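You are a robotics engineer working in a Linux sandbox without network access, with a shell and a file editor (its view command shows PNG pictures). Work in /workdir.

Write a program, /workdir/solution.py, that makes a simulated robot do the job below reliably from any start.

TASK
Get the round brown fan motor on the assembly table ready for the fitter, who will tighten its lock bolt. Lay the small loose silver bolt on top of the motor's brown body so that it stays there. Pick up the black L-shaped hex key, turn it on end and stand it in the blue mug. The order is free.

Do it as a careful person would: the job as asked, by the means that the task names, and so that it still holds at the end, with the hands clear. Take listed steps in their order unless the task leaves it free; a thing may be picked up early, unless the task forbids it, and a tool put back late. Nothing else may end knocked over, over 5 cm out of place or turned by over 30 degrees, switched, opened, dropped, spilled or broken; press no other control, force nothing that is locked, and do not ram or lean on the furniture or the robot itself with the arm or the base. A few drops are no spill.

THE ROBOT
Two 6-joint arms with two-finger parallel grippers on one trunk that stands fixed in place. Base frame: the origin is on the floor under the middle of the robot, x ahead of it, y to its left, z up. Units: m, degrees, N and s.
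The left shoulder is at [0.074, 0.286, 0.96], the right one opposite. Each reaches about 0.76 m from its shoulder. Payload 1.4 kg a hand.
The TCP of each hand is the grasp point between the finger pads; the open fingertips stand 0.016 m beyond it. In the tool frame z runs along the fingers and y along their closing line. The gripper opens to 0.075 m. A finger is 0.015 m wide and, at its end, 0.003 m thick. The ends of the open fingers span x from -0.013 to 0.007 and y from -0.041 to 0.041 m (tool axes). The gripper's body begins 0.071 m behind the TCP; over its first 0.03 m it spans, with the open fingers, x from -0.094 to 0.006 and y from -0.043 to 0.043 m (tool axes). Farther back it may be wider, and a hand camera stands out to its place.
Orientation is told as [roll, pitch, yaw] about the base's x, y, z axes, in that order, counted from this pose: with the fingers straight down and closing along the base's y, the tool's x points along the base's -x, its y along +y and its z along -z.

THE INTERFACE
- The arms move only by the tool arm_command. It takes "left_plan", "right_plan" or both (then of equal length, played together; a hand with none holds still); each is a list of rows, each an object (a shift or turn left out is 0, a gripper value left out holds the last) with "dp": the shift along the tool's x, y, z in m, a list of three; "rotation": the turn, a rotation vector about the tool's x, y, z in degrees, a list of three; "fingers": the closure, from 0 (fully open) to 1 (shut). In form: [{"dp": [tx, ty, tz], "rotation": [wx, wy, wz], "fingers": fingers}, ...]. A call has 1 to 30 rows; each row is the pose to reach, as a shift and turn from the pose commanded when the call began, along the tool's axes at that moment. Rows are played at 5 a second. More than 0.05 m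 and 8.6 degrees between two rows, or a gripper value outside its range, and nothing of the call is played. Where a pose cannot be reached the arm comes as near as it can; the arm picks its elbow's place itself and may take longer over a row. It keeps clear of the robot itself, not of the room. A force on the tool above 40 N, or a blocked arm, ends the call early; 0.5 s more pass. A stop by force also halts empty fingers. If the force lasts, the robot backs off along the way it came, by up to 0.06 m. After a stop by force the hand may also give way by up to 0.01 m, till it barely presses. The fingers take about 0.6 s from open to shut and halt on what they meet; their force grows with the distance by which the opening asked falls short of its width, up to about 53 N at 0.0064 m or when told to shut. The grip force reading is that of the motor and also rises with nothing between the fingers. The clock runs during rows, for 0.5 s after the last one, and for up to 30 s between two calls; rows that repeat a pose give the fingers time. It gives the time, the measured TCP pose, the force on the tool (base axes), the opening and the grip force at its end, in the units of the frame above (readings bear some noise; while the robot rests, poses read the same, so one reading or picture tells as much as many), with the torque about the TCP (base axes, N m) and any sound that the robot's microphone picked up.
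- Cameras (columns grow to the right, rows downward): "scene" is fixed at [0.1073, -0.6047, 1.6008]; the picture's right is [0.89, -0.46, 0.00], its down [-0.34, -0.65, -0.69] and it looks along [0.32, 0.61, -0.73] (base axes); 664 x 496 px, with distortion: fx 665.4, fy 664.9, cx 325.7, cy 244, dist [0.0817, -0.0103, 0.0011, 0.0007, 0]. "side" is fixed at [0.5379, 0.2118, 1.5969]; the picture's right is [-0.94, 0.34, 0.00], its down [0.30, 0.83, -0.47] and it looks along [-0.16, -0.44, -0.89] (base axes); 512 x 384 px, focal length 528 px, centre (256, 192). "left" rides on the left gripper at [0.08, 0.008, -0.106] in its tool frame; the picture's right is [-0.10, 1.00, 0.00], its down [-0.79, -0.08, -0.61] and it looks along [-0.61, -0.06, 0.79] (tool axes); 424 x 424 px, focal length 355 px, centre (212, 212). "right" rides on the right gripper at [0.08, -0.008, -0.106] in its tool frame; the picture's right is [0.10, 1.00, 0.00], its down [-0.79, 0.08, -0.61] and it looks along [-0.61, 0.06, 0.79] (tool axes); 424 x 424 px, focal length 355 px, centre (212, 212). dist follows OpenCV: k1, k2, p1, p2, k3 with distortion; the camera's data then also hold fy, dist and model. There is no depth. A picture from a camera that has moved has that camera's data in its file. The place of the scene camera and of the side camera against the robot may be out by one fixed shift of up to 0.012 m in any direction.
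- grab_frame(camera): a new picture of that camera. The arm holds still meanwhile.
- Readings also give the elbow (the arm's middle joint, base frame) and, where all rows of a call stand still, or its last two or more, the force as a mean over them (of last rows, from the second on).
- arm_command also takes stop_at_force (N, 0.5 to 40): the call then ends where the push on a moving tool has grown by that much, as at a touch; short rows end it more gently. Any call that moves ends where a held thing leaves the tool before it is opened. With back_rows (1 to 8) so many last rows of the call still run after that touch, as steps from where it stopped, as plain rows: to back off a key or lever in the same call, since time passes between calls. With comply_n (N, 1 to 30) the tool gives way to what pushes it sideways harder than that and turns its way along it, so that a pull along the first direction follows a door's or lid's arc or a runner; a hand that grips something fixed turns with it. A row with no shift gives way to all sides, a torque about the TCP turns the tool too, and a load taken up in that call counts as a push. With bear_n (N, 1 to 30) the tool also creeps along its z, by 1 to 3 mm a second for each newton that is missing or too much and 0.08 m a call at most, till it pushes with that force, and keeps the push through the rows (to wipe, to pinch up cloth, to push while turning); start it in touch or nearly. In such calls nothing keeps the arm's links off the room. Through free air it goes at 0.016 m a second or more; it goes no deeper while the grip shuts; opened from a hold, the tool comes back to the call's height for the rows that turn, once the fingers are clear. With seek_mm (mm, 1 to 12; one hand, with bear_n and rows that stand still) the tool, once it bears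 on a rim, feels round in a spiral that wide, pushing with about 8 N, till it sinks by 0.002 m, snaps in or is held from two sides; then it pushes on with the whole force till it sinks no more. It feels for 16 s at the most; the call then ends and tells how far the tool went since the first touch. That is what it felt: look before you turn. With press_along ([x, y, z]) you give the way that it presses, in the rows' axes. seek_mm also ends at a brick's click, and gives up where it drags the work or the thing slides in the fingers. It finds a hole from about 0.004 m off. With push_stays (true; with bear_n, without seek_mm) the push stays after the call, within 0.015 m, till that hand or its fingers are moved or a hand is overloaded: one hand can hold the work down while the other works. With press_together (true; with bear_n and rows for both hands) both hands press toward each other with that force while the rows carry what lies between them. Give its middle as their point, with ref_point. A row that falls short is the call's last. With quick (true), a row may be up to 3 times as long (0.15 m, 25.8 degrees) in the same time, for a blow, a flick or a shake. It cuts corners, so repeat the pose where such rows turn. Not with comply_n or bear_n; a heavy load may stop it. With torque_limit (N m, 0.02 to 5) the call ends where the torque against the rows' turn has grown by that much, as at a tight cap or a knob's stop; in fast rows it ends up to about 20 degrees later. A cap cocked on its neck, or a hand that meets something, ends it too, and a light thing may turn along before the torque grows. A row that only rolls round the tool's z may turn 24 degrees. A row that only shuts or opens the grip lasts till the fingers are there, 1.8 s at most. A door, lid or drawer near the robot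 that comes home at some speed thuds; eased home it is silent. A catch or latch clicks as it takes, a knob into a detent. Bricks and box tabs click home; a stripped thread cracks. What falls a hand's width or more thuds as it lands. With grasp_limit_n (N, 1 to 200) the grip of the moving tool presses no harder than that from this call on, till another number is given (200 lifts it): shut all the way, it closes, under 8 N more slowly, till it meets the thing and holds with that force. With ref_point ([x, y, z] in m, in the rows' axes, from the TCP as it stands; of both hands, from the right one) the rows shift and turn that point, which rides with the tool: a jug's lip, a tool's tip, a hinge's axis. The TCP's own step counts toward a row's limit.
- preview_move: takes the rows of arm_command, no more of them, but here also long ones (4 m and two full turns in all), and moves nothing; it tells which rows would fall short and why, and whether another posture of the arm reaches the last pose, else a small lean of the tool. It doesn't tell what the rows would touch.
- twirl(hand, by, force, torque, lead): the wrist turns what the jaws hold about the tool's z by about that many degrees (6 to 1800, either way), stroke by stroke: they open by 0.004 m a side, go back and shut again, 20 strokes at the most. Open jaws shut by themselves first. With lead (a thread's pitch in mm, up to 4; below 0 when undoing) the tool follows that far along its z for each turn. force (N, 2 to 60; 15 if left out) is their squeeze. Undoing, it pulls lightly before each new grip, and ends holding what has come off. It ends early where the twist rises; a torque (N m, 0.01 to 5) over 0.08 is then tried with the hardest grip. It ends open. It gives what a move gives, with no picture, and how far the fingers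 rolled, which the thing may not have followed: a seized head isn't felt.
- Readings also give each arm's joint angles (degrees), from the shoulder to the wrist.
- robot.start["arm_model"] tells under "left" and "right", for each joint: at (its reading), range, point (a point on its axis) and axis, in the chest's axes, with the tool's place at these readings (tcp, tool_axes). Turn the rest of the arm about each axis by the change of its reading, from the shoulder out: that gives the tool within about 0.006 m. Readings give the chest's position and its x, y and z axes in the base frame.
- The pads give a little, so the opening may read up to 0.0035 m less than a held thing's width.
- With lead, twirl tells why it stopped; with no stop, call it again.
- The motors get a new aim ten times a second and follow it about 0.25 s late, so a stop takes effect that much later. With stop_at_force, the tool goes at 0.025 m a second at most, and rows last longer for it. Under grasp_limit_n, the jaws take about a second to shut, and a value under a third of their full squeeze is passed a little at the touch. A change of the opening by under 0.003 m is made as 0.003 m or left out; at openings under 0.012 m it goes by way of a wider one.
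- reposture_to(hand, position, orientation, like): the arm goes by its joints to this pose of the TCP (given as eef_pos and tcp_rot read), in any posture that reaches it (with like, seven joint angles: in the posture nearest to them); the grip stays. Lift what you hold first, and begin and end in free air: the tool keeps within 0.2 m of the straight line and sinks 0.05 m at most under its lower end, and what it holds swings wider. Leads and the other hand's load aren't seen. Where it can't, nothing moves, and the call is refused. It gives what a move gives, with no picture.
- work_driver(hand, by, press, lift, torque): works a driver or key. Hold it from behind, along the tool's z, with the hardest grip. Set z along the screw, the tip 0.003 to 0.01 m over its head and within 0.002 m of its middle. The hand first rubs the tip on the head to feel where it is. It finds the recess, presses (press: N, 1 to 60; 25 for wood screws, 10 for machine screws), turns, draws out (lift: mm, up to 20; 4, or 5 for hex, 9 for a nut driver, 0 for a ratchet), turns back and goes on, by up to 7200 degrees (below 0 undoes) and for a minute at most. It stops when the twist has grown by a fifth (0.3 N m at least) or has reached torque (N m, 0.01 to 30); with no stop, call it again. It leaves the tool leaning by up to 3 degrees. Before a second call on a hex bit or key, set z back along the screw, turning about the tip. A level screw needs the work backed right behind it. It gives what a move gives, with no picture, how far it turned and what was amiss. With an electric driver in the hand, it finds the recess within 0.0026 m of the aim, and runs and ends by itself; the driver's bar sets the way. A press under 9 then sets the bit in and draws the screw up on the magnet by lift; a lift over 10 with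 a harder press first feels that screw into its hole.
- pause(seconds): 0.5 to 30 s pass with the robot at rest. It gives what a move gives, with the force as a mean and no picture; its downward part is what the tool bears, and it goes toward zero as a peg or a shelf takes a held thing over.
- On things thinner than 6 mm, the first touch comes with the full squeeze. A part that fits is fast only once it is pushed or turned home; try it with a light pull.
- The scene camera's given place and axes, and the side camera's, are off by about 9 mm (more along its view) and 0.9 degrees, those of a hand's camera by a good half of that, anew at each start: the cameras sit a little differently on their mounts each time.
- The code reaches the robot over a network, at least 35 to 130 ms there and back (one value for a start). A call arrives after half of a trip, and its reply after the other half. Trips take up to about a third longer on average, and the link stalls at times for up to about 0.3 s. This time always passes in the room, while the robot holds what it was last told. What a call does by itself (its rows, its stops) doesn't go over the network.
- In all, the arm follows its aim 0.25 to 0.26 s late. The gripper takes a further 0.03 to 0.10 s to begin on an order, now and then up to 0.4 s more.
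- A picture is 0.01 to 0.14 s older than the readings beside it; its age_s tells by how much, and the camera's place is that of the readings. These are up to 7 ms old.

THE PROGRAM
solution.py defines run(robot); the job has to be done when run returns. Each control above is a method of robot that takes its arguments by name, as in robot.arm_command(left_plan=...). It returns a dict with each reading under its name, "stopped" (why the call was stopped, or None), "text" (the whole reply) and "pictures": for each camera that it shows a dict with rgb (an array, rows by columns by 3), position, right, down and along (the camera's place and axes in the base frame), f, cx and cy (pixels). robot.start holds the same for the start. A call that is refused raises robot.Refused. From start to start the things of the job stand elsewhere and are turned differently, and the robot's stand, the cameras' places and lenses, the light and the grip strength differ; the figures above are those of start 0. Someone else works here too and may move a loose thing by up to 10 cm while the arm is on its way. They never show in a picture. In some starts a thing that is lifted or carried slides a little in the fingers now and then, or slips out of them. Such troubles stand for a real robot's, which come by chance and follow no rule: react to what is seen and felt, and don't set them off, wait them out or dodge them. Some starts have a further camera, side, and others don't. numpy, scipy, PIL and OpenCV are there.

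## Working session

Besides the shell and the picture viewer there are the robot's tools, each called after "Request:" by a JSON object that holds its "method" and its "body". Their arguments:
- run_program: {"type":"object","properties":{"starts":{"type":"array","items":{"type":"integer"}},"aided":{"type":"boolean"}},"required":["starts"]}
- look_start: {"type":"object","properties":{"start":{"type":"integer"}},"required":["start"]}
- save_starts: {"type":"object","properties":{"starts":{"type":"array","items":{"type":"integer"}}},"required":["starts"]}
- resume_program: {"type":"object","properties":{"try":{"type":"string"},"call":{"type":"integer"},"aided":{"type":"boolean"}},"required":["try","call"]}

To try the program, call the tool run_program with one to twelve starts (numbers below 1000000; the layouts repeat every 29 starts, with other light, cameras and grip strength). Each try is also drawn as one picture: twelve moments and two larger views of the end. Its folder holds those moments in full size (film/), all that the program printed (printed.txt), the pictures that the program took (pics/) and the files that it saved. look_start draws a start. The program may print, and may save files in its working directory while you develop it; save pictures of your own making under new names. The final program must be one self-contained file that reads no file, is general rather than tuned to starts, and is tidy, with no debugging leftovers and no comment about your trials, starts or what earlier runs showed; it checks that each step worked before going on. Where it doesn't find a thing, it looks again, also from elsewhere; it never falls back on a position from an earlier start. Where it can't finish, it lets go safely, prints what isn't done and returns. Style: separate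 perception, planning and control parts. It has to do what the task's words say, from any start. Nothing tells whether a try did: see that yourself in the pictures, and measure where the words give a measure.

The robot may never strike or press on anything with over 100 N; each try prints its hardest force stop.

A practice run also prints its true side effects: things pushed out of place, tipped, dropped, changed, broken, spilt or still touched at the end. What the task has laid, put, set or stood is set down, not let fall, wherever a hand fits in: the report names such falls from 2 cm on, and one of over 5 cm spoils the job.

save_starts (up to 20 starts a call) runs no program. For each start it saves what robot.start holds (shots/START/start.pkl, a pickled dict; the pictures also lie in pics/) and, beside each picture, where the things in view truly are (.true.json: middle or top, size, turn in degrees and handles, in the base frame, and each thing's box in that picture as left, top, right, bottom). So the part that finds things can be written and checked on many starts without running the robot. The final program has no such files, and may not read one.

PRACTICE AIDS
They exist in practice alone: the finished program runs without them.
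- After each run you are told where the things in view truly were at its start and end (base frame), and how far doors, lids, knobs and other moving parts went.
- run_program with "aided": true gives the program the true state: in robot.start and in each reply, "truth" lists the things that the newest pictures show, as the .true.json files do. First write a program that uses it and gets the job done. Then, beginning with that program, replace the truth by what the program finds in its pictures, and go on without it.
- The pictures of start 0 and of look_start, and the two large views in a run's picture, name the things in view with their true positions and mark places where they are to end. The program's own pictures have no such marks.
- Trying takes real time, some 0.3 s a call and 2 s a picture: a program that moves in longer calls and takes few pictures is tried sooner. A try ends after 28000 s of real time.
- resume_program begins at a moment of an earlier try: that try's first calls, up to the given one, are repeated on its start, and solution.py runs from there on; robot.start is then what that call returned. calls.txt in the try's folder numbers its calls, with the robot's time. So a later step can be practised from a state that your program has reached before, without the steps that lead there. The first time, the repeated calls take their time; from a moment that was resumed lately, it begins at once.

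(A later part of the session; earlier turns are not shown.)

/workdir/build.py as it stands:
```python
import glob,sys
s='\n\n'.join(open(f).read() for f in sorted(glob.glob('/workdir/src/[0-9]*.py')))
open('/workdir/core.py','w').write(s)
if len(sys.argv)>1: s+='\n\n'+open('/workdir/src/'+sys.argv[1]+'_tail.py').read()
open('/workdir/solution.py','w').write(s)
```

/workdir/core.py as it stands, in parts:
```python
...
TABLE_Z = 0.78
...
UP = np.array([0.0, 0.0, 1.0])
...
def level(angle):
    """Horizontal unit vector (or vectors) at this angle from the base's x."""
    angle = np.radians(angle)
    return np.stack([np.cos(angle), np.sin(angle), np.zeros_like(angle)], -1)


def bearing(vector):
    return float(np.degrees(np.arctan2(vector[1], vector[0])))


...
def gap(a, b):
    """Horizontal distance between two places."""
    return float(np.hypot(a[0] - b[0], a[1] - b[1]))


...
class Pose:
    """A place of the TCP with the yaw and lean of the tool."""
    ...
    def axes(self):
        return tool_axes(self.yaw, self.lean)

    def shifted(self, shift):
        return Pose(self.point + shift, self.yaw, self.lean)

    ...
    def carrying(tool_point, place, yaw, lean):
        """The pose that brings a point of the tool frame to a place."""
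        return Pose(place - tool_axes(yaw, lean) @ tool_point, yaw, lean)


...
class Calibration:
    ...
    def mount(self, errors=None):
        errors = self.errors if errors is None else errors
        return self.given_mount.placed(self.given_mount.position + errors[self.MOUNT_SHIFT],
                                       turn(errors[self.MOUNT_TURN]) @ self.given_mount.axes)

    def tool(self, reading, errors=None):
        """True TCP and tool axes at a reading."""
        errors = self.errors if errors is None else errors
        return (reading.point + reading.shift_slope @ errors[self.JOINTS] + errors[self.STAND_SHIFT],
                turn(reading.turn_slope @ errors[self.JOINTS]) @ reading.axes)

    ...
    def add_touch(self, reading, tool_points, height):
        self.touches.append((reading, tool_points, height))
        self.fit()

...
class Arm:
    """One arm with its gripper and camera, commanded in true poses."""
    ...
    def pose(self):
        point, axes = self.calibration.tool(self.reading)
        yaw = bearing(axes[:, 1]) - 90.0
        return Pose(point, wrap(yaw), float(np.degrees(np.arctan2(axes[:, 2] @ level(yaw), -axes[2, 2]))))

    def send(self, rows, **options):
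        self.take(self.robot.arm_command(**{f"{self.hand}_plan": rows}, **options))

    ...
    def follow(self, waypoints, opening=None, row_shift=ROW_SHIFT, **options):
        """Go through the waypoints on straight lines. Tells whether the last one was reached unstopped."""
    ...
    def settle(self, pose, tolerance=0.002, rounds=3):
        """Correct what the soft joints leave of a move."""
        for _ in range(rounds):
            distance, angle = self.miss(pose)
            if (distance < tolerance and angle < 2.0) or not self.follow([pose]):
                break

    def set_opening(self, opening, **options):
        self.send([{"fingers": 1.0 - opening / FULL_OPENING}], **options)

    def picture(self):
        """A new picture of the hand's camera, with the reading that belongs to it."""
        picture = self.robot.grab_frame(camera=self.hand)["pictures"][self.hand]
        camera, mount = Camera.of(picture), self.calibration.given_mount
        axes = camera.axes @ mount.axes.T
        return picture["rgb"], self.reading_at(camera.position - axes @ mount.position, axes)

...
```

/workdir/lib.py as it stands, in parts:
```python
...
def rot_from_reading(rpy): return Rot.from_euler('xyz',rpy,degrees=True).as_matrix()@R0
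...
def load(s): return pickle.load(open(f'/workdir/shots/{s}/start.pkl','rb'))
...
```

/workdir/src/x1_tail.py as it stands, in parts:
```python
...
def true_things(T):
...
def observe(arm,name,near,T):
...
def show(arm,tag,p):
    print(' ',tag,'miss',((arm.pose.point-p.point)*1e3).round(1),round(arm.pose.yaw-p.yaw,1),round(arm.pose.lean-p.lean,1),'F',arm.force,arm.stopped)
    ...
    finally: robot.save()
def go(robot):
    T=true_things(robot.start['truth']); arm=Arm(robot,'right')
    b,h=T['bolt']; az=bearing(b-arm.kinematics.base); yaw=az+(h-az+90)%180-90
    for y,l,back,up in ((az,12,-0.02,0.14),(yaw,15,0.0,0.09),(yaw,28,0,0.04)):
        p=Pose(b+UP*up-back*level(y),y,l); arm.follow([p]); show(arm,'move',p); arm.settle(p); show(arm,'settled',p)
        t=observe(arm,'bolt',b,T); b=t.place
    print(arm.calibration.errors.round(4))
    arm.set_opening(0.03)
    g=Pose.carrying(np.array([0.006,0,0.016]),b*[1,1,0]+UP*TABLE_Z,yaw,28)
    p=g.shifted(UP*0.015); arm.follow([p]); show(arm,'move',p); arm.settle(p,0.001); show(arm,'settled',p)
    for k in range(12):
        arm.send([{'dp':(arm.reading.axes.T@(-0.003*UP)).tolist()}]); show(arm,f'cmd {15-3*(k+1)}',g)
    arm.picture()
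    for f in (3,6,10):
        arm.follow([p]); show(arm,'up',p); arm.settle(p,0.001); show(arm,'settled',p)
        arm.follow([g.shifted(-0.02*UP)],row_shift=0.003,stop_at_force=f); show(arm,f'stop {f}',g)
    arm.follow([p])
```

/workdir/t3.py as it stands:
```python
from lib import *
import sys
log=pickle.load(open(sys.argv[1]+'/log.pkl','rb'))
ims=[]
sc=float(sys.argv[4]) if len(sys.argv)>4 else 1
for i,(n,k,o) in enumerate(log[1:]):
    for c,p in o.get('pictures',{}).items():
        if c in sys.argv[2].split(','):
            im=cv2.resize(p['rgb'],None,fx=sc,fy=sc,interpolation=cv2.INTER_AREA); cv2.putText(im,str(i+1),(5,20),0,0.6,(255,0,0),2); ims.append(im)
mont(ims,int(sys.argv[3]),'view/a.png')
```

View /workdir/view/a.png

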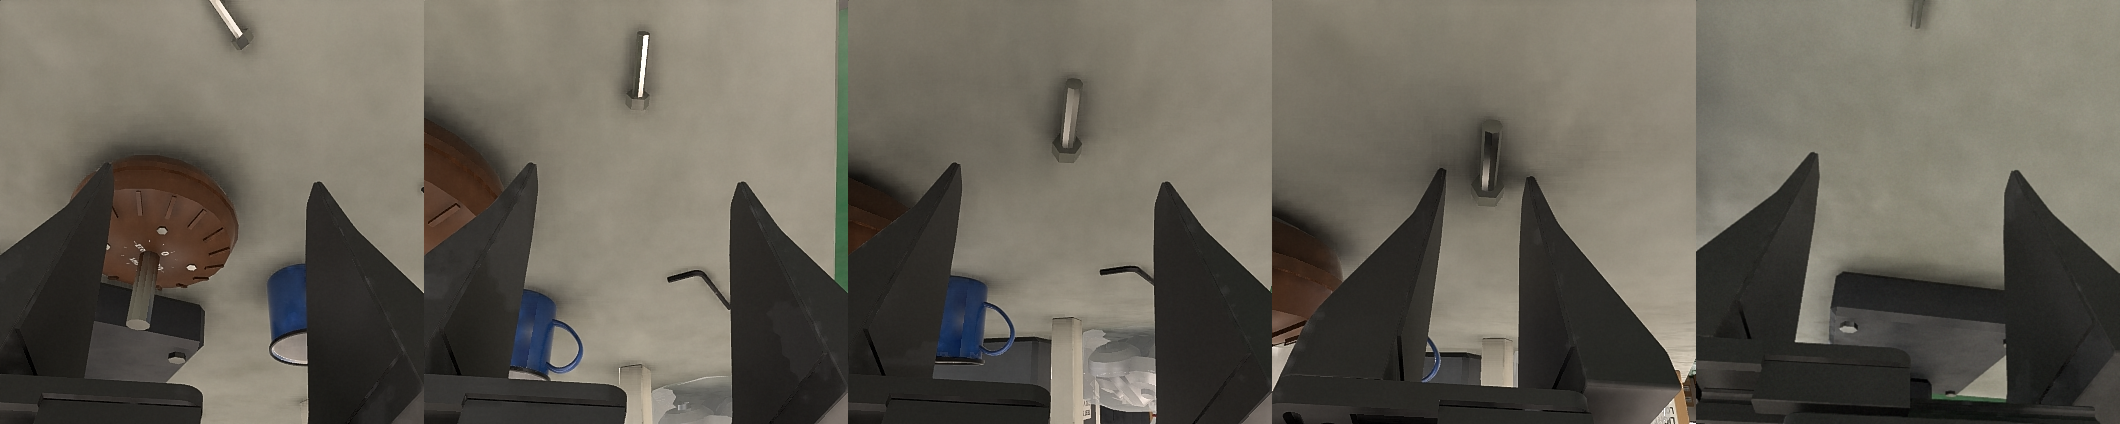

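```bash
cd /workdir && python3 - <<'EOF'
s=open('src/x1_tail.py').read()
s=s[:s.index('def go(robot)')]
s+='''
def look_pose(arm,target,yaw,lean,dist,row=130):
    m=arm.calibration.mount(); d=m.axes@np.array([0,(row-212)/355,1.0]); d/=np.linalg.norm(d)
    return Pose.carrying(m.position+dist*d,target,yaw,lean)
def touch(arm,maxd=0.03):
    z0=arm.reading.point[2]; sent=0
    while sent<maxd+0.006:
        arm.send([{'dp':(arm.reading.axes.T@(-0.003*UP)).tolist()}]); sent+=0.003
        lag=sent-(z0-arm.reading.point[2])
        if lag>0.005: break
    return lag
def lift(arm,d): arm.send([{'dp':(arm.reading.axes.T@(d*UP)).tolist()}])
TIPS=np.array([[0.006,0,0.016],[-0.004,0,0.016]])
def tipz(arm):
    p,a=arm.calibration.tool(arm.reading); return p[2]+(TIPS@a[2]).min()
def tr(arm,name):
    o=arm.robot.grab_frame(camera='scene'); o2=arm.robot.grab_frame(camera='side')
    for t in o['truth']+o2['truth']:
        if t['name']==name: print('   truth',t['centre'],t['yaw'],t['tilt'],t['foot_top_z']); return
'''
open('src/xbase.py','w').write(s)
s+='''
def go(robot):
    T=true_things(robot.start['truth']); arm=Arm(robot,'right')
    b,h=T['bolt']; az=bearing(b-arm.kinematics.base); yaw=az+(h-az+90)%180-90
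    for y,l,d in ((az,10,0.25),(yaw,10,0.18)):
        p=look_pose(arm,b,y,l,d); arm.follow([p]); t=observe(arm,'bolt',b,T); b=t.place
    m=T['motor'][0]; azm=bearing(m-arm.kinematics.base)
    arm.follow([Pose(arm.pose.point*[1,1,0]+UP*.93,azm,15)])
    for l,d,row in ((15,0.25,150),(30,0.19,110)):
        p=look_pose(arm,m+UP*.05,azm,l,d,row); arm.follow([p]); m=observe(arm,'motor',m,T).place
    arm.set_opening(0.0)
    for r in (0.025,0.035,0.045,0.055,0.065,0.11):
        g=Pose.carrying(TIPS[0],m*[1,1,0]+UP*(.85 if r<.1 else .795)-r*level(azm),azm,30)
        if r>.1: arm.follow([Pose(g.point*[1,1,0]+UP*.87,azm,30)])
        arm.follow([g]); arm.settle(g,0.001); lag=touch(arm,0.04); print('r',r,'tip z',round(tipz(arm),4),'r meas',round(gap(arm.pose.point+arm.pose.axes@TIPS[0],m),4)); lift(arm,lag+0.012)
    arm.follow([Pose(arm.pose.point+UP*0.1,azm,30)],opening=0.075)
    p=look_pose(arm,b,yaw,10,0.18); arm.follow([p]); t=observe(arm,'bolt',b,T); b=t.place
    g=Pose.carrying(TIPS[0],b*[1,1,0]+UP*.795-0.002*level(yaw),yaw,30); arm.follow([g],opening=0.028); arm.settle(g,0.001)
    lag=touch(arm); print('table at',tipz(arm)); arm.calibration.add_touch(arm.reading,TIPS,TABLE_Z); lift(arm,lag-0.002); arm.picture()
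    arm.set_opening(0.0); print('grip',arm.opening,robot.log[-1][2]['right_finger_force'],robot.log[-1][2]['text'][-300:]); arm.picture()
    arm.follow([arm.pose.shifted(UP*0.12)]); print('grip',arm.opening); arm.picture(); tr(arm,'mounting bolt')
    p=look_pose(arm,m+UP*.05,azm,30,0.19,110); arm.follow([p]); m=observe(arm,'motor',m,T).place
    g=Pose.carrying(TIPS[0],m*[1,1,0]+UP*.852-0.018*level(azm)+0.018*level(azm+90),azm,30); arm.follow([g]); arm.settle(g,0.001); arm.picture()
    lag=touch(arm); print('top at',tipz(arm)); lift(arm,lag-0.002); tr(arm,'mounting bolt')
    arm.set_opening(0.014); arm.picture(); tr(arm,'mounting bolt')
    arm.follow([arm.pose.shifted(UP*0.03-0.01*level(azm)),p],row_shift=0.01); arm.set_opening(0.075); arm.picture(); tr(arm,'mounting bolt')
    robot.pause(seconds=10); tr(arm,'mounting bolt')
'''
open('src/x2_tail.py','w').write(s)
EOF
python3 build.py x2
```

```text
(no output)
```

Request:
{"method": "run_program", "body": {"starts": [1], "aided": true}}

```text
start 1: the program ran to its end; ended at 91 s after 109 calls; force stops 0; side effects: none; picture: runs/006_start1/film.png
truly, at the start (base frame, m): mounting bolt middle [0.343, -0.21, 0.784], turned -118.0 degrees; fan motor middle [0.515, -0.2, 0.837], turned 46.0 degrees; hex key middle [0.379, 0.044, 0.782], turned -85.0 degrees; mug top [0.568, -0.011, 0.784], turned 159.0 degrees; enamel mug middle [0.554, -0.006, 0.82], turned 159.0 degrees
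truly, at the end (base frame, m): mounting bolt middle [0.343, -0.21, 0.784], turned -118.0 degrees; fan motor middle [0.522, -0.199, 0.837], turned 47.0 degrees; hex key middle [0.379, 0.044, 0.782], turned -85.0 degrees; mug top [0.568, -0.011, 0.784], turned 159.0 degrees; enamel mug middle [0.554, -0.006, 0.82], turned 159.0 degrees
bolt err [7.1 9.1 0. ] -5.0 score 0.97 misfit 4.1 1 1
bolt err [-5.3  5.4  0. ] 1.0 score 1.0 misfit 4.6 1 2
motor err [-1.1  6.1 -0.3] None score 0.93 misfit 4.7 2 2
motor err [-2.3  9.7  0.3] None score 0.57 misfit 5.4 2 2
r 0.025 tip z 0.8327 r meas 0.028
r 0.035 tip z 0.849 r meas 0.0349
r 0.045 tip z 0.8469 r meas 0.0438
r 0.055 tip z 0.8499 r meas 0.0529
r 0.065 tip z 0.8265 r meas 0.0643
r 0.11 tip z 0.7799 r meas 0.1087
bolt err [-3.3  8.7  0. ] 2.0 score 1.0 misfit 8.5 2 3
table at 0.794166558443011
grip 0.0 42.5  0.0
right_finger_force: 42.5
right_joint angles: [11.9, 6.8, 0.0, 140.2, 10.7, 68.2, -45.3]
right_elbow: [0.1102, -0.2888, 1.222]
right joints allow a turn about the tool's z of: [170.0, -70.0]
chest position: [0.0003, -0.0001, 0.9599]
chest axes: [[1.0, 0.0, 0.0], [0.0, 1.0, 0.0], [0.0, 0.0, 1.0]]
grip 0.0
   truth [0.343, -0.21, 0.784] -118.0 5 [0.777, 0.791]
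motor err [ 6.7  0.  -1.5] None score 0.51 misfit 52.7 3 3
top at 0.8451792508251009
   truth [0.343, -0.21, 0.784] -118.0 5 [0.777, 0.791]
   truth [0.343, -0.21, 0.784] -118.0 5 [0.777, 0.791]
   truth [0.343, -0.21, 0.784] -118.0 5 [0.777, 0.791]
   truth [0.343, -0.21, 0.784] -118.0 5 [0.777, 0.791]
```

```bash
cd /workdir && cat runs/006_start1/printed.txt | cut -c1-400; python3 t3.py runs/006_start1 right 6 0.8
```

```text
bolt err [7.1 9.1 0. ] -5.0 score 0.97 misfit 4.1 1 1
bolt err [-5.3  5.4  0. ] 1.0 score 1.0 misfit 4.6 1 2
motor err [-1.1  6.1 -0.3] None score 0.93 misfit 4.7 2 2
motor err [-2.3  9.7  0.3] None score 0.57 misfit 5.4 2 2
r 0.025 tip z 0.8327 r meas 0.028
r 0.035 tip z 0.849 r meas 0.0349
r 0.045 tip z 0.8469 r meas 0.0438
r 0.055 tip z 0.8499 r meas 0.0529
r 0.065 tip z 0.8265 r meas 0.0643
r 0.11 tip z 0.7799 r meas 0.1087
bolt err [-3.3  8.7  0. ] 2.0 score 1.0 misfit 8.5 2 3
table at 0.794166558443011
grip 0.0 42.5  0.0
right_finger_force: 42.5
right_joint angles: [11.9, 6.8, 0.0, 140.2, 10.7, 68.2, -45.3]
right_elbow: [0.1102, -0.2888, 1.222]
right joints allow a turn about the tool's z of: [170.0, -70.0]
chest position: [0.0003, -0.0001, 0.9599]
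chest axes: [[1.0, 0.0, 0.0], [0.0, 1.0, 0.0], [0.0, 0.0, 1.0]]
grip 0.0
   truth [0.343, -0.21, 0.784] -118.0 5 [0.777, 0.791]
motor err [ 6.7  0.  -1.5] None score 0.51 misfit 52.7 3 3
top at 0.8451792508251009
   truth [0.343, -0.21, 0.784] -118.0 5 [0.777, 0.791]
   truth [0.343, -0.21, 0.784] -118.0 5 [0.777, 0.791]
   truth [0.343, -0.21, 0.784] -118.0 5 [0.777, 0.791]
   truth [0.343, -0.21, 0.784] -118.0 5 [0.777, 0.791]
```

View /workdir/view/a.png

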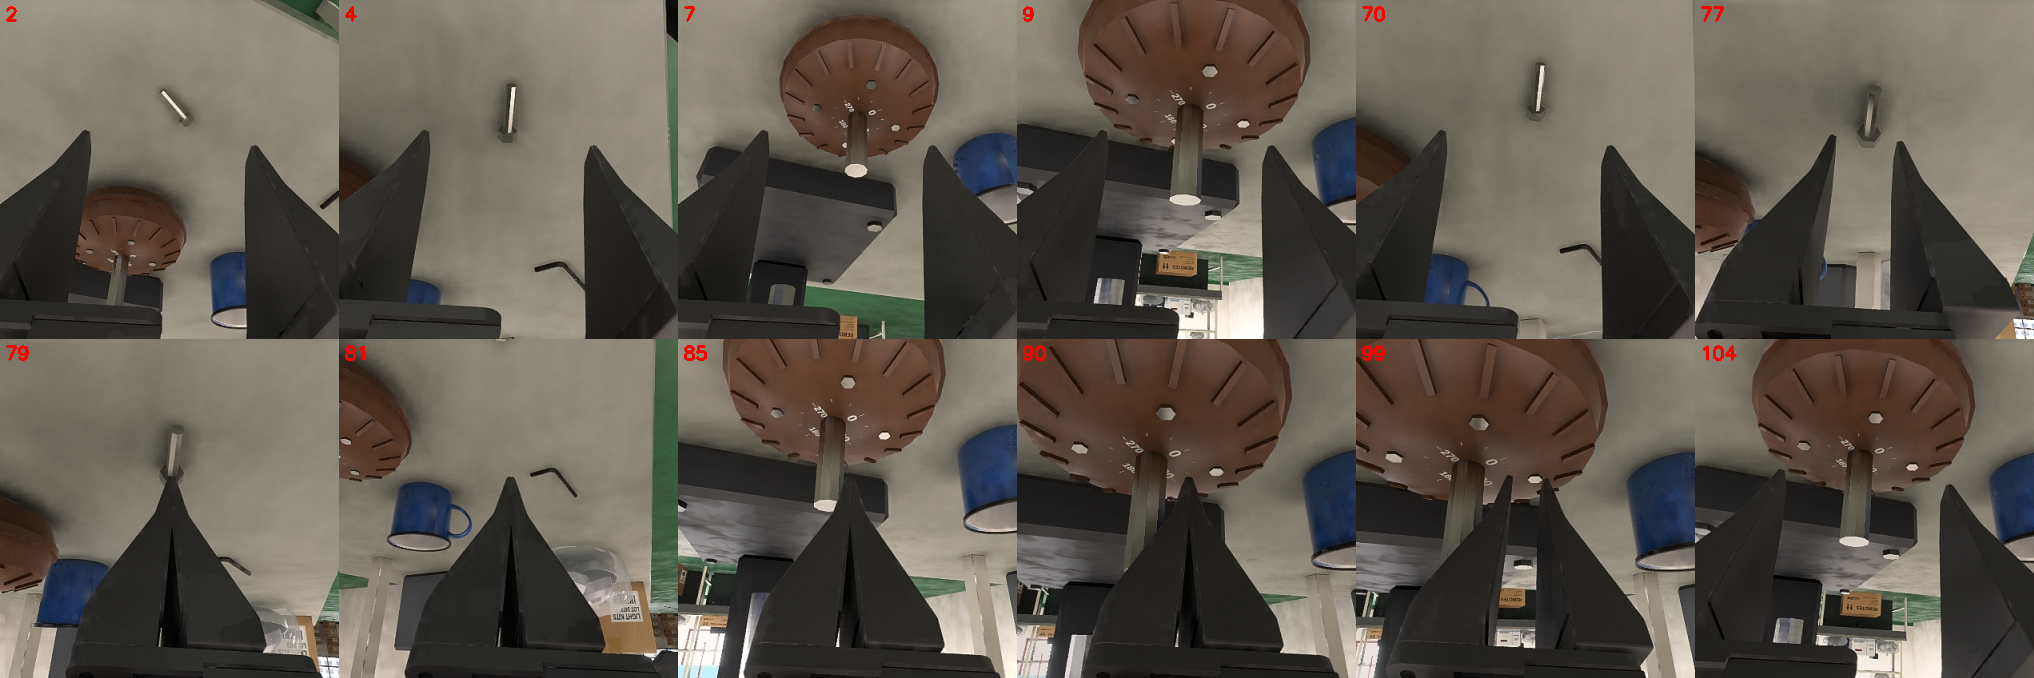

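```bash
cd /workdir && cat > lg.py <<'EOF'
import pickle,sys,numpy as np,lib
log=pickle.load(open(sys.argv[1]+'/log.pkl','rb')); h=sys.argv[2]; a,b=int(sys.argv[3]),int(sys.argv[4])
prev=None
for i,(n,k,o) in enumerate(log):
    if h+'_eef_pos' not in o:
        if a<=i<=b: print(i,n,k)
        continue
    p=np.array(o[h+'_eef_pos']); R=lib.rot_from_reading(o[h+'_tcp_rot'])
    if a<=i<=b and prev is not None and h+'_plan' in k:
        r=k[h+'_plan']; d=prev[1]@np.array(r[-1].get('dp',[0,0,0]))
        print(i,len(r),'cmd',(d*1e3).round(1),'got',((p-prev[0])*1e3).round(1),'z',p[2],'F',o[h+'_force'],'w',o[h+'_gripper_width'],(o['stopped'] or '')[:60],{x:y for x,y in k.items() if 'plan' not in x} or '')
    prev=(p,R)
EOF
python3 lg.py runs/006_start1 right 10 97
```

```text
10 1 cmd [0. 0. 0.] got [-0.9  0.5  1.3] z 0.9009 F [5.0, -0.7, 0.2] w 0.0  
11 1 cmd [  6.8   4.5 -26.8] got [ 7.5  4.1 -9.6] z 0.8913 F [-4.1, -1.6, 7.0] w 0.0  
12 1 cmd [ -0.7   0.4 -17.2] got [-0.6 -0.5 -8.1] z 0.8832 F [-7.2, -2.2, 9.6] w 0.0  
13 1 cmd [-0.1  0.9 -9.1] got [-0.4  0.  -5.7] z 0.8775 F [-9.9, -4.2, 11.2] w 0.0  
14 1 cmd [ 0.3  0.9 -3.4] got [ -1.6   0.4 -15.4] z 0.8621 F [-5.1, -1.1, 7.3] w 0.0  
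15 1 cmd [-0. -0. -3.] got [-0.8  0.3 -4.1] z 0.858 F [-2.8, -1.5, 6.0] w 0.0  
16 1 cmd [-0. -0. -3.] got [ 0.1  0.  -0.5] z 0.8575 F [-4.3, -2.5, 8.3] w 0.0  
17 1 cmd [-0. -0. -3.] got [ 0.1  0.  -0.3] z 0.8572 F [-2.6, -0.8, 10.1] w 0.0  
18 1 cmd [-0. -0. -3.] got [ 0.1  0.1 -0.3] z 0.8569 F [-2.8, -1.6, 12.3] w 0.0  
19 1 cmd [-0.  -0.  18.8] got [-0.3 -0.2  1.5] z 0.8584 F [-2.5, -2.4, 0.5] w 0.0  
20 1 cmd [-7.  -1.8 15.5] got [-5.1  0.9  7.1] z 0.8655 F [6.9, 1.8, -1.2] w 0.0  
21 1 cmd [-1.9 -2.7  8.4] got [-0.1 -1.  10.8] z 0.8763 F [3.8, 1.1, -1.0] w 0.0  
22 1 cmd [-1.8 -1.7 -2.4] got [-3.5 -1.6 -3.3] z 0.873 F [5.4, 1.2, -0.1] w 0.0  
23 1 cmd [ 1.7 -0.1  0.9] got [-0.2 -0.4 -0.3] z 0.8727 F [-1.8, 0.0, -1.6] w 0.0  
24 1 cmd [ 0.  0. -3.] got [ 0.1 -0.1  0.1] z 0.8728 F [-0.1, -0.2, -0.4] w 0.0  
25 1 cmd [ 0.  0. -3.] got [1.7 0.2 0.3] z 0.8731 F [-2.6, -0.6, 0.6] w 0.0  
26 1 cmd [ 0.  -0.  18.4] got [-4.  -0.6  7.5] z 0.8806 F [0.0, -0.2, -3.0] w 0.0  
27 1 cmd [-5.6 -1.3 -6.8] got [-0.8 -0.9  0.6] z 0.8812 F [4.8, 1.4, 0.3] w 0.0  
28 1 cmd [-4.8 -0.4 -7.4] got [-4.8 -0.7 -6.9] z 0.8743 F [3.9, 1.5, 0.9] w 0.0  
29 1 cmd [ 0.  0. -3.] got [-1.4 -0.1 -2.7] z 0.8716 F [0.8, 0.7, 1.0] w 0.0  
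30 1 cmd [ 0.  0. -3.] got [ 1.2 -0.3 -0.1] z 0.8715 F [-0.8, 0.7, 1.6] w 0.0  
31 1 cmd [-0.  0. -3.] got [ 1.1  0.2 -0.6] z 0.8709 F [1.5, 0.0, 1.5] w 0.0  
32 1 cmd [ 0.  -0.  17.6] got [-5.7 -1.   4.2] z 0.8751 F [2.7, 0.8, -2.8] w 0.0  
33 1 cmd [-5.  -0.7 -1.4] got [0.5 0.6 6.1] z 0.8812 F [5.1, 1.2, 0.0] w 0.0  
34 1 cmd [-5.5 -1.3 -7.5] got [-6.5 -1.3 -7.9] z 0.8733 F [3.8, 1.0, -0.1] w 0.0  
35 1 cmd [1.  0.  0.4] got [ 0.  -0.7 -0.2] z 0.8731 F [0.9, 1.2, 0.0] w 0.0  
36 1 cmd [1.  0.7 0.6] got [0.2 0.4 0.2] z 0.8733 F [-1.9, -0.1, -1.4] w 0.0  
37 1 cmd [-0. -0. -3.] got [0.9 0.6 0.2] z 0.8735 F [0.0, 0.7, -0.1] w 0.0  
38 1 cmd [ 0.  0. -3.] got [1.7 0.  0.3] z 0.8738 F [-1.4, -0.7, 2.1] w 0.0  
39 1 cmd [-0.  -0.  18.5] got [-4.7 -0.9  5.3] z 0.8791 F [-0.3, -0.2, -3.3] w 0.0  
40 1 cmd [-6.8 -1.5 -5.5] got [-3.  -0.3  0.8] z 0.8799 F [7.4, 1.0, -0.5] w 0.0  
41 1 cmd [-3.8 -1.2 -6.3] got [-2.9 -1.6 -3.9] z 0.876 F [-1.3, -0.1, -0.5] w 0.0  
42 1 cmd [-0.9  0.4 -2.4] got [-0.6  0.2 -0.8] z 0.8752 F [3.4, 1.2, 0.4] w 0.0  
43 1 cmd [-0.3  0.2 -1.6] got [-1.   0.4 -0.7] z 0.8745 F [-1.7, -0.1, 0.8] w 0.0  
44 1 cmd [-0. -0. -3.] got [0.7 0.1 0.3] z 0.8748 F [-1.3, -0.1, 1.4] w 0.0  
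45 1 cmd [ 0. -0. -3.] got [ 0.6  0.  -2.6] z 0.8722 F [0.7, -0.8, 1.6] w 0.0  
46 1 cmd [-0. -0. -3.] got [-0.5 -0.2 -3.3] z 0.8689 F [2.2, -0.4, 2.6] w 0.0  
47 1 cmd [ 0. -0. -3.] got [ 0.9  0.2 -2.6] z 0.8663 F [0.5, 0.5, 2.4] w 0.0  
48 1 cmd [-0. -0. -3.] got [-0.6  0.1 -3.1] z 0.8632 F [0.4, -1.0, 2.2] w 0.0  
49 1 cmd [-0. -0. -3.] got [ 0.8 -0.9 -3. ] z 0.8602 F [0.6, 0.7, 3.9] w 0.0  
50 1 cmd [ 0. -0. -3.] got [-0.3  0.5 -4. ] z 0.8562 F [1.2, 0.0, 2.2] w 0.0  
51 1 cmd [ 0. -0. -3.] got [-0.5 -0.6 -3. ] z 0.8532 F [-2.7, 0.1, 3.1] w 0.0  
52 1 cmd [ 0. -0. -3.] got [ 0.4  0.8 -2.1] z 0.8511 F [0.0, -0.2, 1.5] w 0.0  
53 1 cmd [ 0. -0. -3.] got [-0.1  0.4 -0.9] z 0.8502 F [-0.4, 0.8, 4.1] w 0.0  
54 1 cmd [-0.  -0.  17.7] got [-6.5 -2.   0.7] z 0.8509 F [0.8, -0.7, -3.5] w 0.0  
55 2 cmd [-38.1  -8.3  25.4] got [-32.   -7.5  31.7] z 0.8826 F [4.7, 1.2, -0.6] w 0.0  
56 2 cmd [ -5.1  -0.5 -64.8] got [ -3.8   0.6 -58.2] z 0.8244 F [0.4, -0.5, 3.0] w 0.0  
57 1 cmd [-1.3 -1.1 -6.6] got [-2.4 -1.1 -7.9] z 0.8165 F [1.0, -0.6, 2.1] w 0.0  
58 1 cmd [ 1.1 -0.   1.3] got [0.  0.2 0.1] z 0.8166 F [-1.9, -1.0, 1.6] w 0.0  
59 1 cmd [ 1.1 -0.2  1.2] got [ 0.4 -0.3  0.5] z 0.8171 F [-0.4, -0.1, 1.0] w 0.0  
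60 1 cmd [-0. -0. -3.] got [ 1.1  0.2 -1.1] z 0.816 F [-1.5, -0.9, 2.2] w 0.0  
61 1 cmd [-0. -0. -3.] got [ 1.3  0.2 -2.2] z 0.8138 F [-0.7, 0.4, 2.5] w 0.0  
62 1 cmd [ 0. -0. -3.] got [-0.9 -0.2 -3.2] z 0.8106 F [-0.5, 0.3, 2.0] w 0.0  
63 1 cmd [ 0.  0. -3.] got [ 0.3 -0.1 -3.2] z 0.8074 F [1.1, -0.5, 1.4] w 0.0  
64 1 cmd [ 0. -0. -3.] got [ 0.8 -0.1 -2.4] z 0.805 F [0.2, -0.3, 3.2] w 0.0  
65 1 cmd [ 0. -0. -3.] got [-0.5  0.1 -1.9] z 0.8031 F [-1.7, -0.5, 5.1] w 0.0  
66 1 cmd [ 0. -0. -3.] got [ 0.   0.  -0.3] z 0.8028 F [-0.7, -1.6, 7.7] w 0.0  
67 1 cmd [ 0.   0.  18.7] got [-7.8 -1.9  3. ] z 0.8058 F [3.2, 0.2, -3.6] w 0.0  
68 3 cmd [ -1.7  -0.4 100.4] got [ -0.4  -1.5 102. ] z 0.9078 F [4.1, 1.3, -1.9] w 0.075  
69 8 cmd [-64.5   3.3 -54.6] got [-58.    6.7 -46.8] z 0.861 F [0.3, -1.7, 0.5] w 0.075  
70 grab_frame {'camera': 'right'}
71 3 cmd [ -1.7   5.9 -44.8] got [ -5.2   3.5 -49. ] z 0.812 F [2.0, 1.6, 0.4] w 0.0283  
72 1 cmd [3.5 2.4 4.2] got [1.5 2.4 3.5] z 0.8155 F [4.8, 2.1, -2.9] w 0.0283  
73 1 cmd [ 2.  -0.   0.7] got [1.8 0.  0.6] z 0.8161 F [2.4, 0.4, 0.3] w 0.0283  
74 1 cmd [-0.  0. -3.] got [3.1 0.2 0.4] z 0.8165 F [0.4, 0.7, 0.9] w 0.0283  
75 1 cmd [ 0.  0. -3.] got [ 0.9  0.5 -1. ] z 0.8155 F [-0.3, 0.0, 2.1] w 0.0283  
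76 1 cmd [0.  0.  3.4] got [-0.8 -0.2  0.1] z 0.8156 F [1.0, 0.0, 0.0] w 0.0283  
77 grab_frame {'camera': 'right'}
78 1 cmd [0. 0. 0.] got [-0.9  0.4 -0.4] z 0.8152 F [2.8, 1.0, -0.8] w 0.0  
79 grab_frame {'camera': 'right'}
80 4 cmd [ -2.9  -0.7 122. ] got [ -6.   -2.6 117.4] z 0.9326 F [-0.6, 0.8, -3.9] w 0.0  
81 grab_frame {'camera': 'right'}
82 grab_frame {'camera': 'scene'}
83 grab_frame {'camera': 'side'}
84 7 cmd [146.5  17.  -22.4] got [146.2  16.8 -14.3] z 0.9183 F [-6.0, -2.5, -0.8] w 0.0  
85 grab_frame {'camera': 'right'}
86 2 cmd [ 18.3  11.  -40.4] got [ 18.6  10.8 -37.5] z 0.8808 F [-3.8, -0.9, 0.8] w 0.0  
87 1 cmd [-0.3  0.2 -2.9] got [ 2.9  2.3 -1.5] z 0.8793 F [2.8, 0.2, 3.1] w 0.0  
88 1 cmd [-3.2 -2.1 -1.4] got [-0.6  0.5 -2. ] z 0.8773 F [-0.4, -0.5, -0.6] w 0.0  
89 1 cmd [-2.6 -2.6  0.6] got [-1.  -1.8 -0.6] z 0.8767 F [2.4, 0.4, 1.4] w 0.0  
90 grab_frame {'camera': 'right'}
91 1 cmd [ 0. -0. -3.] got [-1.1 -0.1 -1.9] z 0.8748 F [3.1, 0.6, 1.5] w 0.0  
92 1 cmd [ 0. -0. -3.] got [-0.9  0.5 -1.4] z 0.8734 F [2.0, -0.2, 2.7] w 0.0  
93 1 cmd [ 0. -0. -3.] got [-0.2 -0.1 -0.9] z 0.8725 F [-0.7, 0.6, 1.9] w 0.0  
94 1 cmd [-0.  0. -3.] got [ 0.5  0.5 -1.3] z 0.8712 F [-0.2, 0.4, 4.0] w 0.0  
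95 1 cmd [ 0.  -0.   4.5] got [-0.1  0.   0.4] z 0.8716 F [0.3, 0.5, 1.4] w 0.0  
96 grab_frame {'camera': 'scene'}
97 grab_frame {'camera': 'side'}
```

```bash
cd /workdir
cp src/xbase.py src/x3_tail.py && cat >> src/x3_tail.py <<'EOF'
def descend(arm,g,mode,opening=None,hs=(0.035,0.022,0.012)):
    for h in hs: arm.follow([g.shifted(UP*h)],opening=opening); opening=None
    show(arm,'hover',g)
    if mode=='stop': arm.follow([g.shifted(-UP*0.03)],row_shift=0.004,stop_at_force=9)
    else: arm.send([{}]*10,bear_n=2,press_along=(arm.reading.axes.T@-UP).tolist())
    arm.stopped=(arm.stopped or '')[:20]; show(arm,mode,g); print('     tipz',round(tipz(arm),4))
def go(robot):
    T=true_things(robot.start['truth']); arm=Arm(robot,'right')
    b,h=T['bolt']; az=bearing(b-arm.kinematics.base); yaw=az+(h+90-az+90)%180-90
    for y,l,d in ((az,10,0.25),(yaw,10,0.18)):
        p=look_pose(arm,b,y,l,d); arm.follow([p]); t=observe(arm,'bolt',b,T); b=t.place
    m=T['motor'][0]; azm=bearing(m-arm.kinematics.base)
    arm.follow([Pose(arm.pose.point*[1,1,0]+UP*.93,azm,15)])
    for l,d,row in ((15,0.25,150),(30,0.21,150)):
        p=look_pose(arm,m+UP*.05,azm,l,d,row); arm.follow([p]); m=observe(arm,'motor',m,T).place
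    arm.set_opening(0.0)
    for k,r in enumerate((0.03,0.03,0.04,0.05,0.06,0.068,0.11,0.11)):
        g=Pose.carrying(TIPS[0],m*[1,1,0]+UP*(.84 if r<.1 else .782)-r*level(azm),azm,45 if r<.1 else 25)
        arm.follow([Pose(g.point*[1,1,0]+UP*.905,azm,g.lean)])
        print('r',r); descend(arm,g,('stop','bear')[k%2]); 
    arm.follow([Pose(arm.pose.point+UP*0.12,azm,25)],opening=0.075)
    p=look_pose(arm,b,yaw,10,0.18); arm.follow([p]); t=observe(arm,'bolt',b,T); b=t.place; yaw=yaw+(t.heading+90-yaw+90)%180-90
    g=Pose.carrying(np.array([0.001,0,0.016]),b*[1,1,0]+UP*.78,yaw,10); descend(arm,g,'stop',0.058); arm.picture()
    arm.set_opening(0.0); print('grip',arm.opening); arm.picture()
    arm.follow([arm.pose.shifted(UP*0.12)]); print('grip',arm.opening); arm.picture(); tr(arm,'mounting bolt')
    p=look_pose(arm,m+UP*.05,azm,30,0.21,150); arm.follow([p]); m=observe(arm,'motor',m,T).place
    g=Pose.carrying(np.array([0.001,0,0.013]),m*[1,1,0]+UP*.843-0.022*level(azm),azm,30); descend(arm,g,'stop'); arm.picture()
    tr(arm,'mounting bolt')
    arm.set_opening(0.046); arm.picture(); tr(arm,'mounting bolt')
    arm.follow([arm.pose.shifted(UP*0.03-0.01*level(azm)),p],row_shift=0.01); arm.set_opening(0.075); arm.picture(); tr(arm,'mounting bolt')
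    robot.pause(seconds=10); tr(arm,'mounting bolt')
EOF
python3 build.py x3
```

```text
(no output)
```

Request:
{"method": "run_program", "body": {"starts": [1], "aided": true}}

```text
start 1: the program ran to its end; ended at 91 s after 85 calls; force stops 0; side effects: none; picture: runs/007_start1/film.png
truly, at the start (base frame, m): mounting bolt middle [0.343, -0.21, 0.784], turned -118.0 degrees; fan motor middle [0.515, -0.2, 0.837], turned 46.0 degrees; hex key middle [0.379, 0.044, 0.782], turned -85.0 degrees; mug top [0.568, -0.011, 0.784], turned 159.0 degrees; enamel mug middle [0.554, -0.006, 0.82], turned 159.0 degrees
truly, at the end (base frame, m): mounting bolt middle [0.502, -0.201, 0.84], turned -75.0 degrees; fan motor middle [0.515, -0.2, 0.837], turned 46.0 degrees; hex key middle [0.379, 0.044, 0.782], turned -85.0 degrees; mug top [0.568, -0.011, 0.784], turned 159.0 degrees; enamel mug middle [0.554, -0.006, 0.82], turned 159.0 degrees
bolt err [7.4 9.  0. ] -5.0 score 0.97 misfit 4.2 1 1
bolt err [-6.7  5.5  0. ] 0.0 score 1.0 misfit 5.0 1 2
motor err [-8.2  2.5  0.1] None score 0.96 misfit 5.0 2 2
motor err [-10.9   5.9   0.2] None score 0.78 misfit 5.8 2 2
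r 0.03
  hover miss [ 0.3  1.3 13. ] 0.2 0.0 F [-2.3 -0.8  3. ] None
  stop miss [16.3  9.4 -1.7] 1.5 5.5 F [ 1.9  0.8 -1.3] stopped in row 11 (r
     tipz 0.8391
r 0.03
  hover miss [-0.1  0.4 11.4] 0.1 -0.4 F [3.2 0.3 1.5] None
  bear miss [ 2.8  1.  -2.6] 0.0 0.7 F [-1.3  0.   4.7] 
     tipz 0.8375
r 0.04
  hover miss [-0.7 -0.  10.1] -0.1 -0.3 F [-0.2 -0.1  2.6] None
  stop miss [ 2.6  0.8 -1.9] -0.0 0.7 F [0.1 1.2 0. ] stopped in row 7 (ri
     tipz 0.8381
r 0.05
  hover miss [ 0.   0.8 12.2] 0.0 0.0 F [-0.6 -0.1  2.3] None
  bear miss [ 2.7  1.9 -2.6] 0.0 1.1 F [-3.8 -2.6  6.1] 
     tipz 0.8375
r 0.06
  hover miss [-1.1  0.   9.5] 0.0 -0.1 F [-3.5 -0.4  0.5] None
  stop miss [-0.2 -0.6 -7.5] -0.1 -0.2 F [ 0.6  0.8 -0.9] stopped in row 7 (ri
     tipz 0.8324
r 0.068
  hover miss [ 1.3 -0.1 12.3] -0.1 0.2 F [0.6 0.7 3.4] None
  bear miss [  0.5   0.3 -18. ] -0.0 0.1 F [ 0.  -0.5  1.7] 
     tipz 0.822
r 0.11
  hover miss [-0.1  0.4 12.5] 0.1 0.0 F [-0.4 -0.6  2.6] None
  stop miss [ 0.9  0.7 -1.2] 0.2 0.0 F [-3.1 -0.2  0. ] stopped in row 7 (ri
     tipz 0.7808
r 0.11
  hover miss [ 0.5  0.1 12.6] -0.1 0.3 F [-1.3  0.1  3.5] None
  bear miss [ 0.7 -0.  -1.7] -0.1 0.4 F [-2.6  0.4  7.6] 
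     tipz 0.7803
bolt err [-9.   6.8  0. ] 0.0 score 1.0 misfit 6.7 2 3
  hover miss [-0.1 -1.5 11.8] -0.1 -0.1 F [-0.4  0.5  2.4] None
  stop miss [-3.1 -1.4  1.5] 0.1 -0.9 F [-0.4 -1.4  1.5] stopped in row 7 (ri
     tipz 0.7807
grip 0.0347
grip 0.0347
   truth [0.337, -0.212, 0.897] -118.0 4 [0.891, 0.904]
motor err [-10.4   5.4   0.3] None score 0.64 misfit 7.0 2 3
  hover miss [-0.9 -0.2 10.4] -0.0 -0.1 F [1.1 0.4 1.5] None
  stop miss [ 8.2  2.7 -1.6] 0.4 2.5 F [-0.2 -1.1 -0.1] stopped in row 10 (r
     tipz 0.8364
   truth [0.502, -0.201, 0.841] -75.0 23 [0.832, 0.85]
   truth [0.502, -0.201, 0.84] -75.0 21 [0.831, 0.849]
   truth [0.502, -0.201, 0.84] -75.0 21 [0.831, 0.849]
   truth [0.502, -0.201, 0.84] -75.0 21 [0.831, 0.849]
```

```bash
cd /workdir && head -32 runs/007_start1/printed.txt | cut -c1-200; python3 t3.py runs/007_start1 right 6 0.8
```

```text
bolt err [7.4 9.  0. ] -5.0 score 0.97 misfit 4.2 1 1
bolt err [-6.7  5.5  0. ] 0.0 score 1.0 misfit 5.0 1 2
motor err [-8.2  2.5  0.1] None score 0.96 misfit 5.0 2 2
motor err [-10.9   5.9   0.2] None score 0.78 misfit 5.8 2 2
r 0.03
  hover miss [ 0.3  1.3 13. ] 0.2 0.0 F [-2.3 -0.8  3. ] None
  stop miss [16.3  9.4 -1.7] 1.5 5.5 F [ 1.9  0.8 -1.3] stopped in row 11 (r
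     tipz 0.8391
r 0.03
  hover miss [-0.1  0.4 11.4] 0.1 -0.4 F [3.2 0.3 1.5] None
  bear miss [ 2.8  1.  -2.6] 0.0 0.7 F [-1.3  0.   4.7] 
     tipz 0.8375
r 0.04
  hover miss [-0.7 -0.  10.1] -0.1 -0.3 F [-0.2 -0.1  2.6] None
  stop miss [ 2.6  0.8 -1.9] -0.0 0.7 F [0.1 1.2 0. ] stopped in row 7 (ri
     tipz 0.8381
r 0.05
  hover miss [ 0.   0.8 12.2] 0.0 0.0 F [-0.6 -0.1  2.3] None
  bear miss [ 2.7  1.9 -2.6] 0.0 1.1 F [-3.8 -2.6  6.1] 
     tipz 0.8375
r 0.06
  hover miss [-1.1  0.   9.5] 0.0 -0.1 F [-3.5 -0.4  0.5] None
  stop miss [-0.2 -0.6 -7.5] -0.1 -0.2 F [ 0.6  0.8 -0.9] stopped in row 7 (ri
     tipz 0.8324
r 0.068
  hover miss [ 1.3 -0.1 12.3] -0.1 0.2 F [0.6 0.7 3.4] None
  bear miss [  0.5   0.3 -18. ] -0.0 0.1 F [ 0.  -0.5  1.7] 
     tipz 0.822
r 0.11
  hover miss [-0.1  0.4 12.5] 0.1 0.0 F [-0.4 -0.6  2.6] None
  stop miss [ 0.9  0.7 -1.2] 0.2 0.0 F [-3.1 -0.2  0. ] stopped in row 7 (ri
     tipz 0.7808
```

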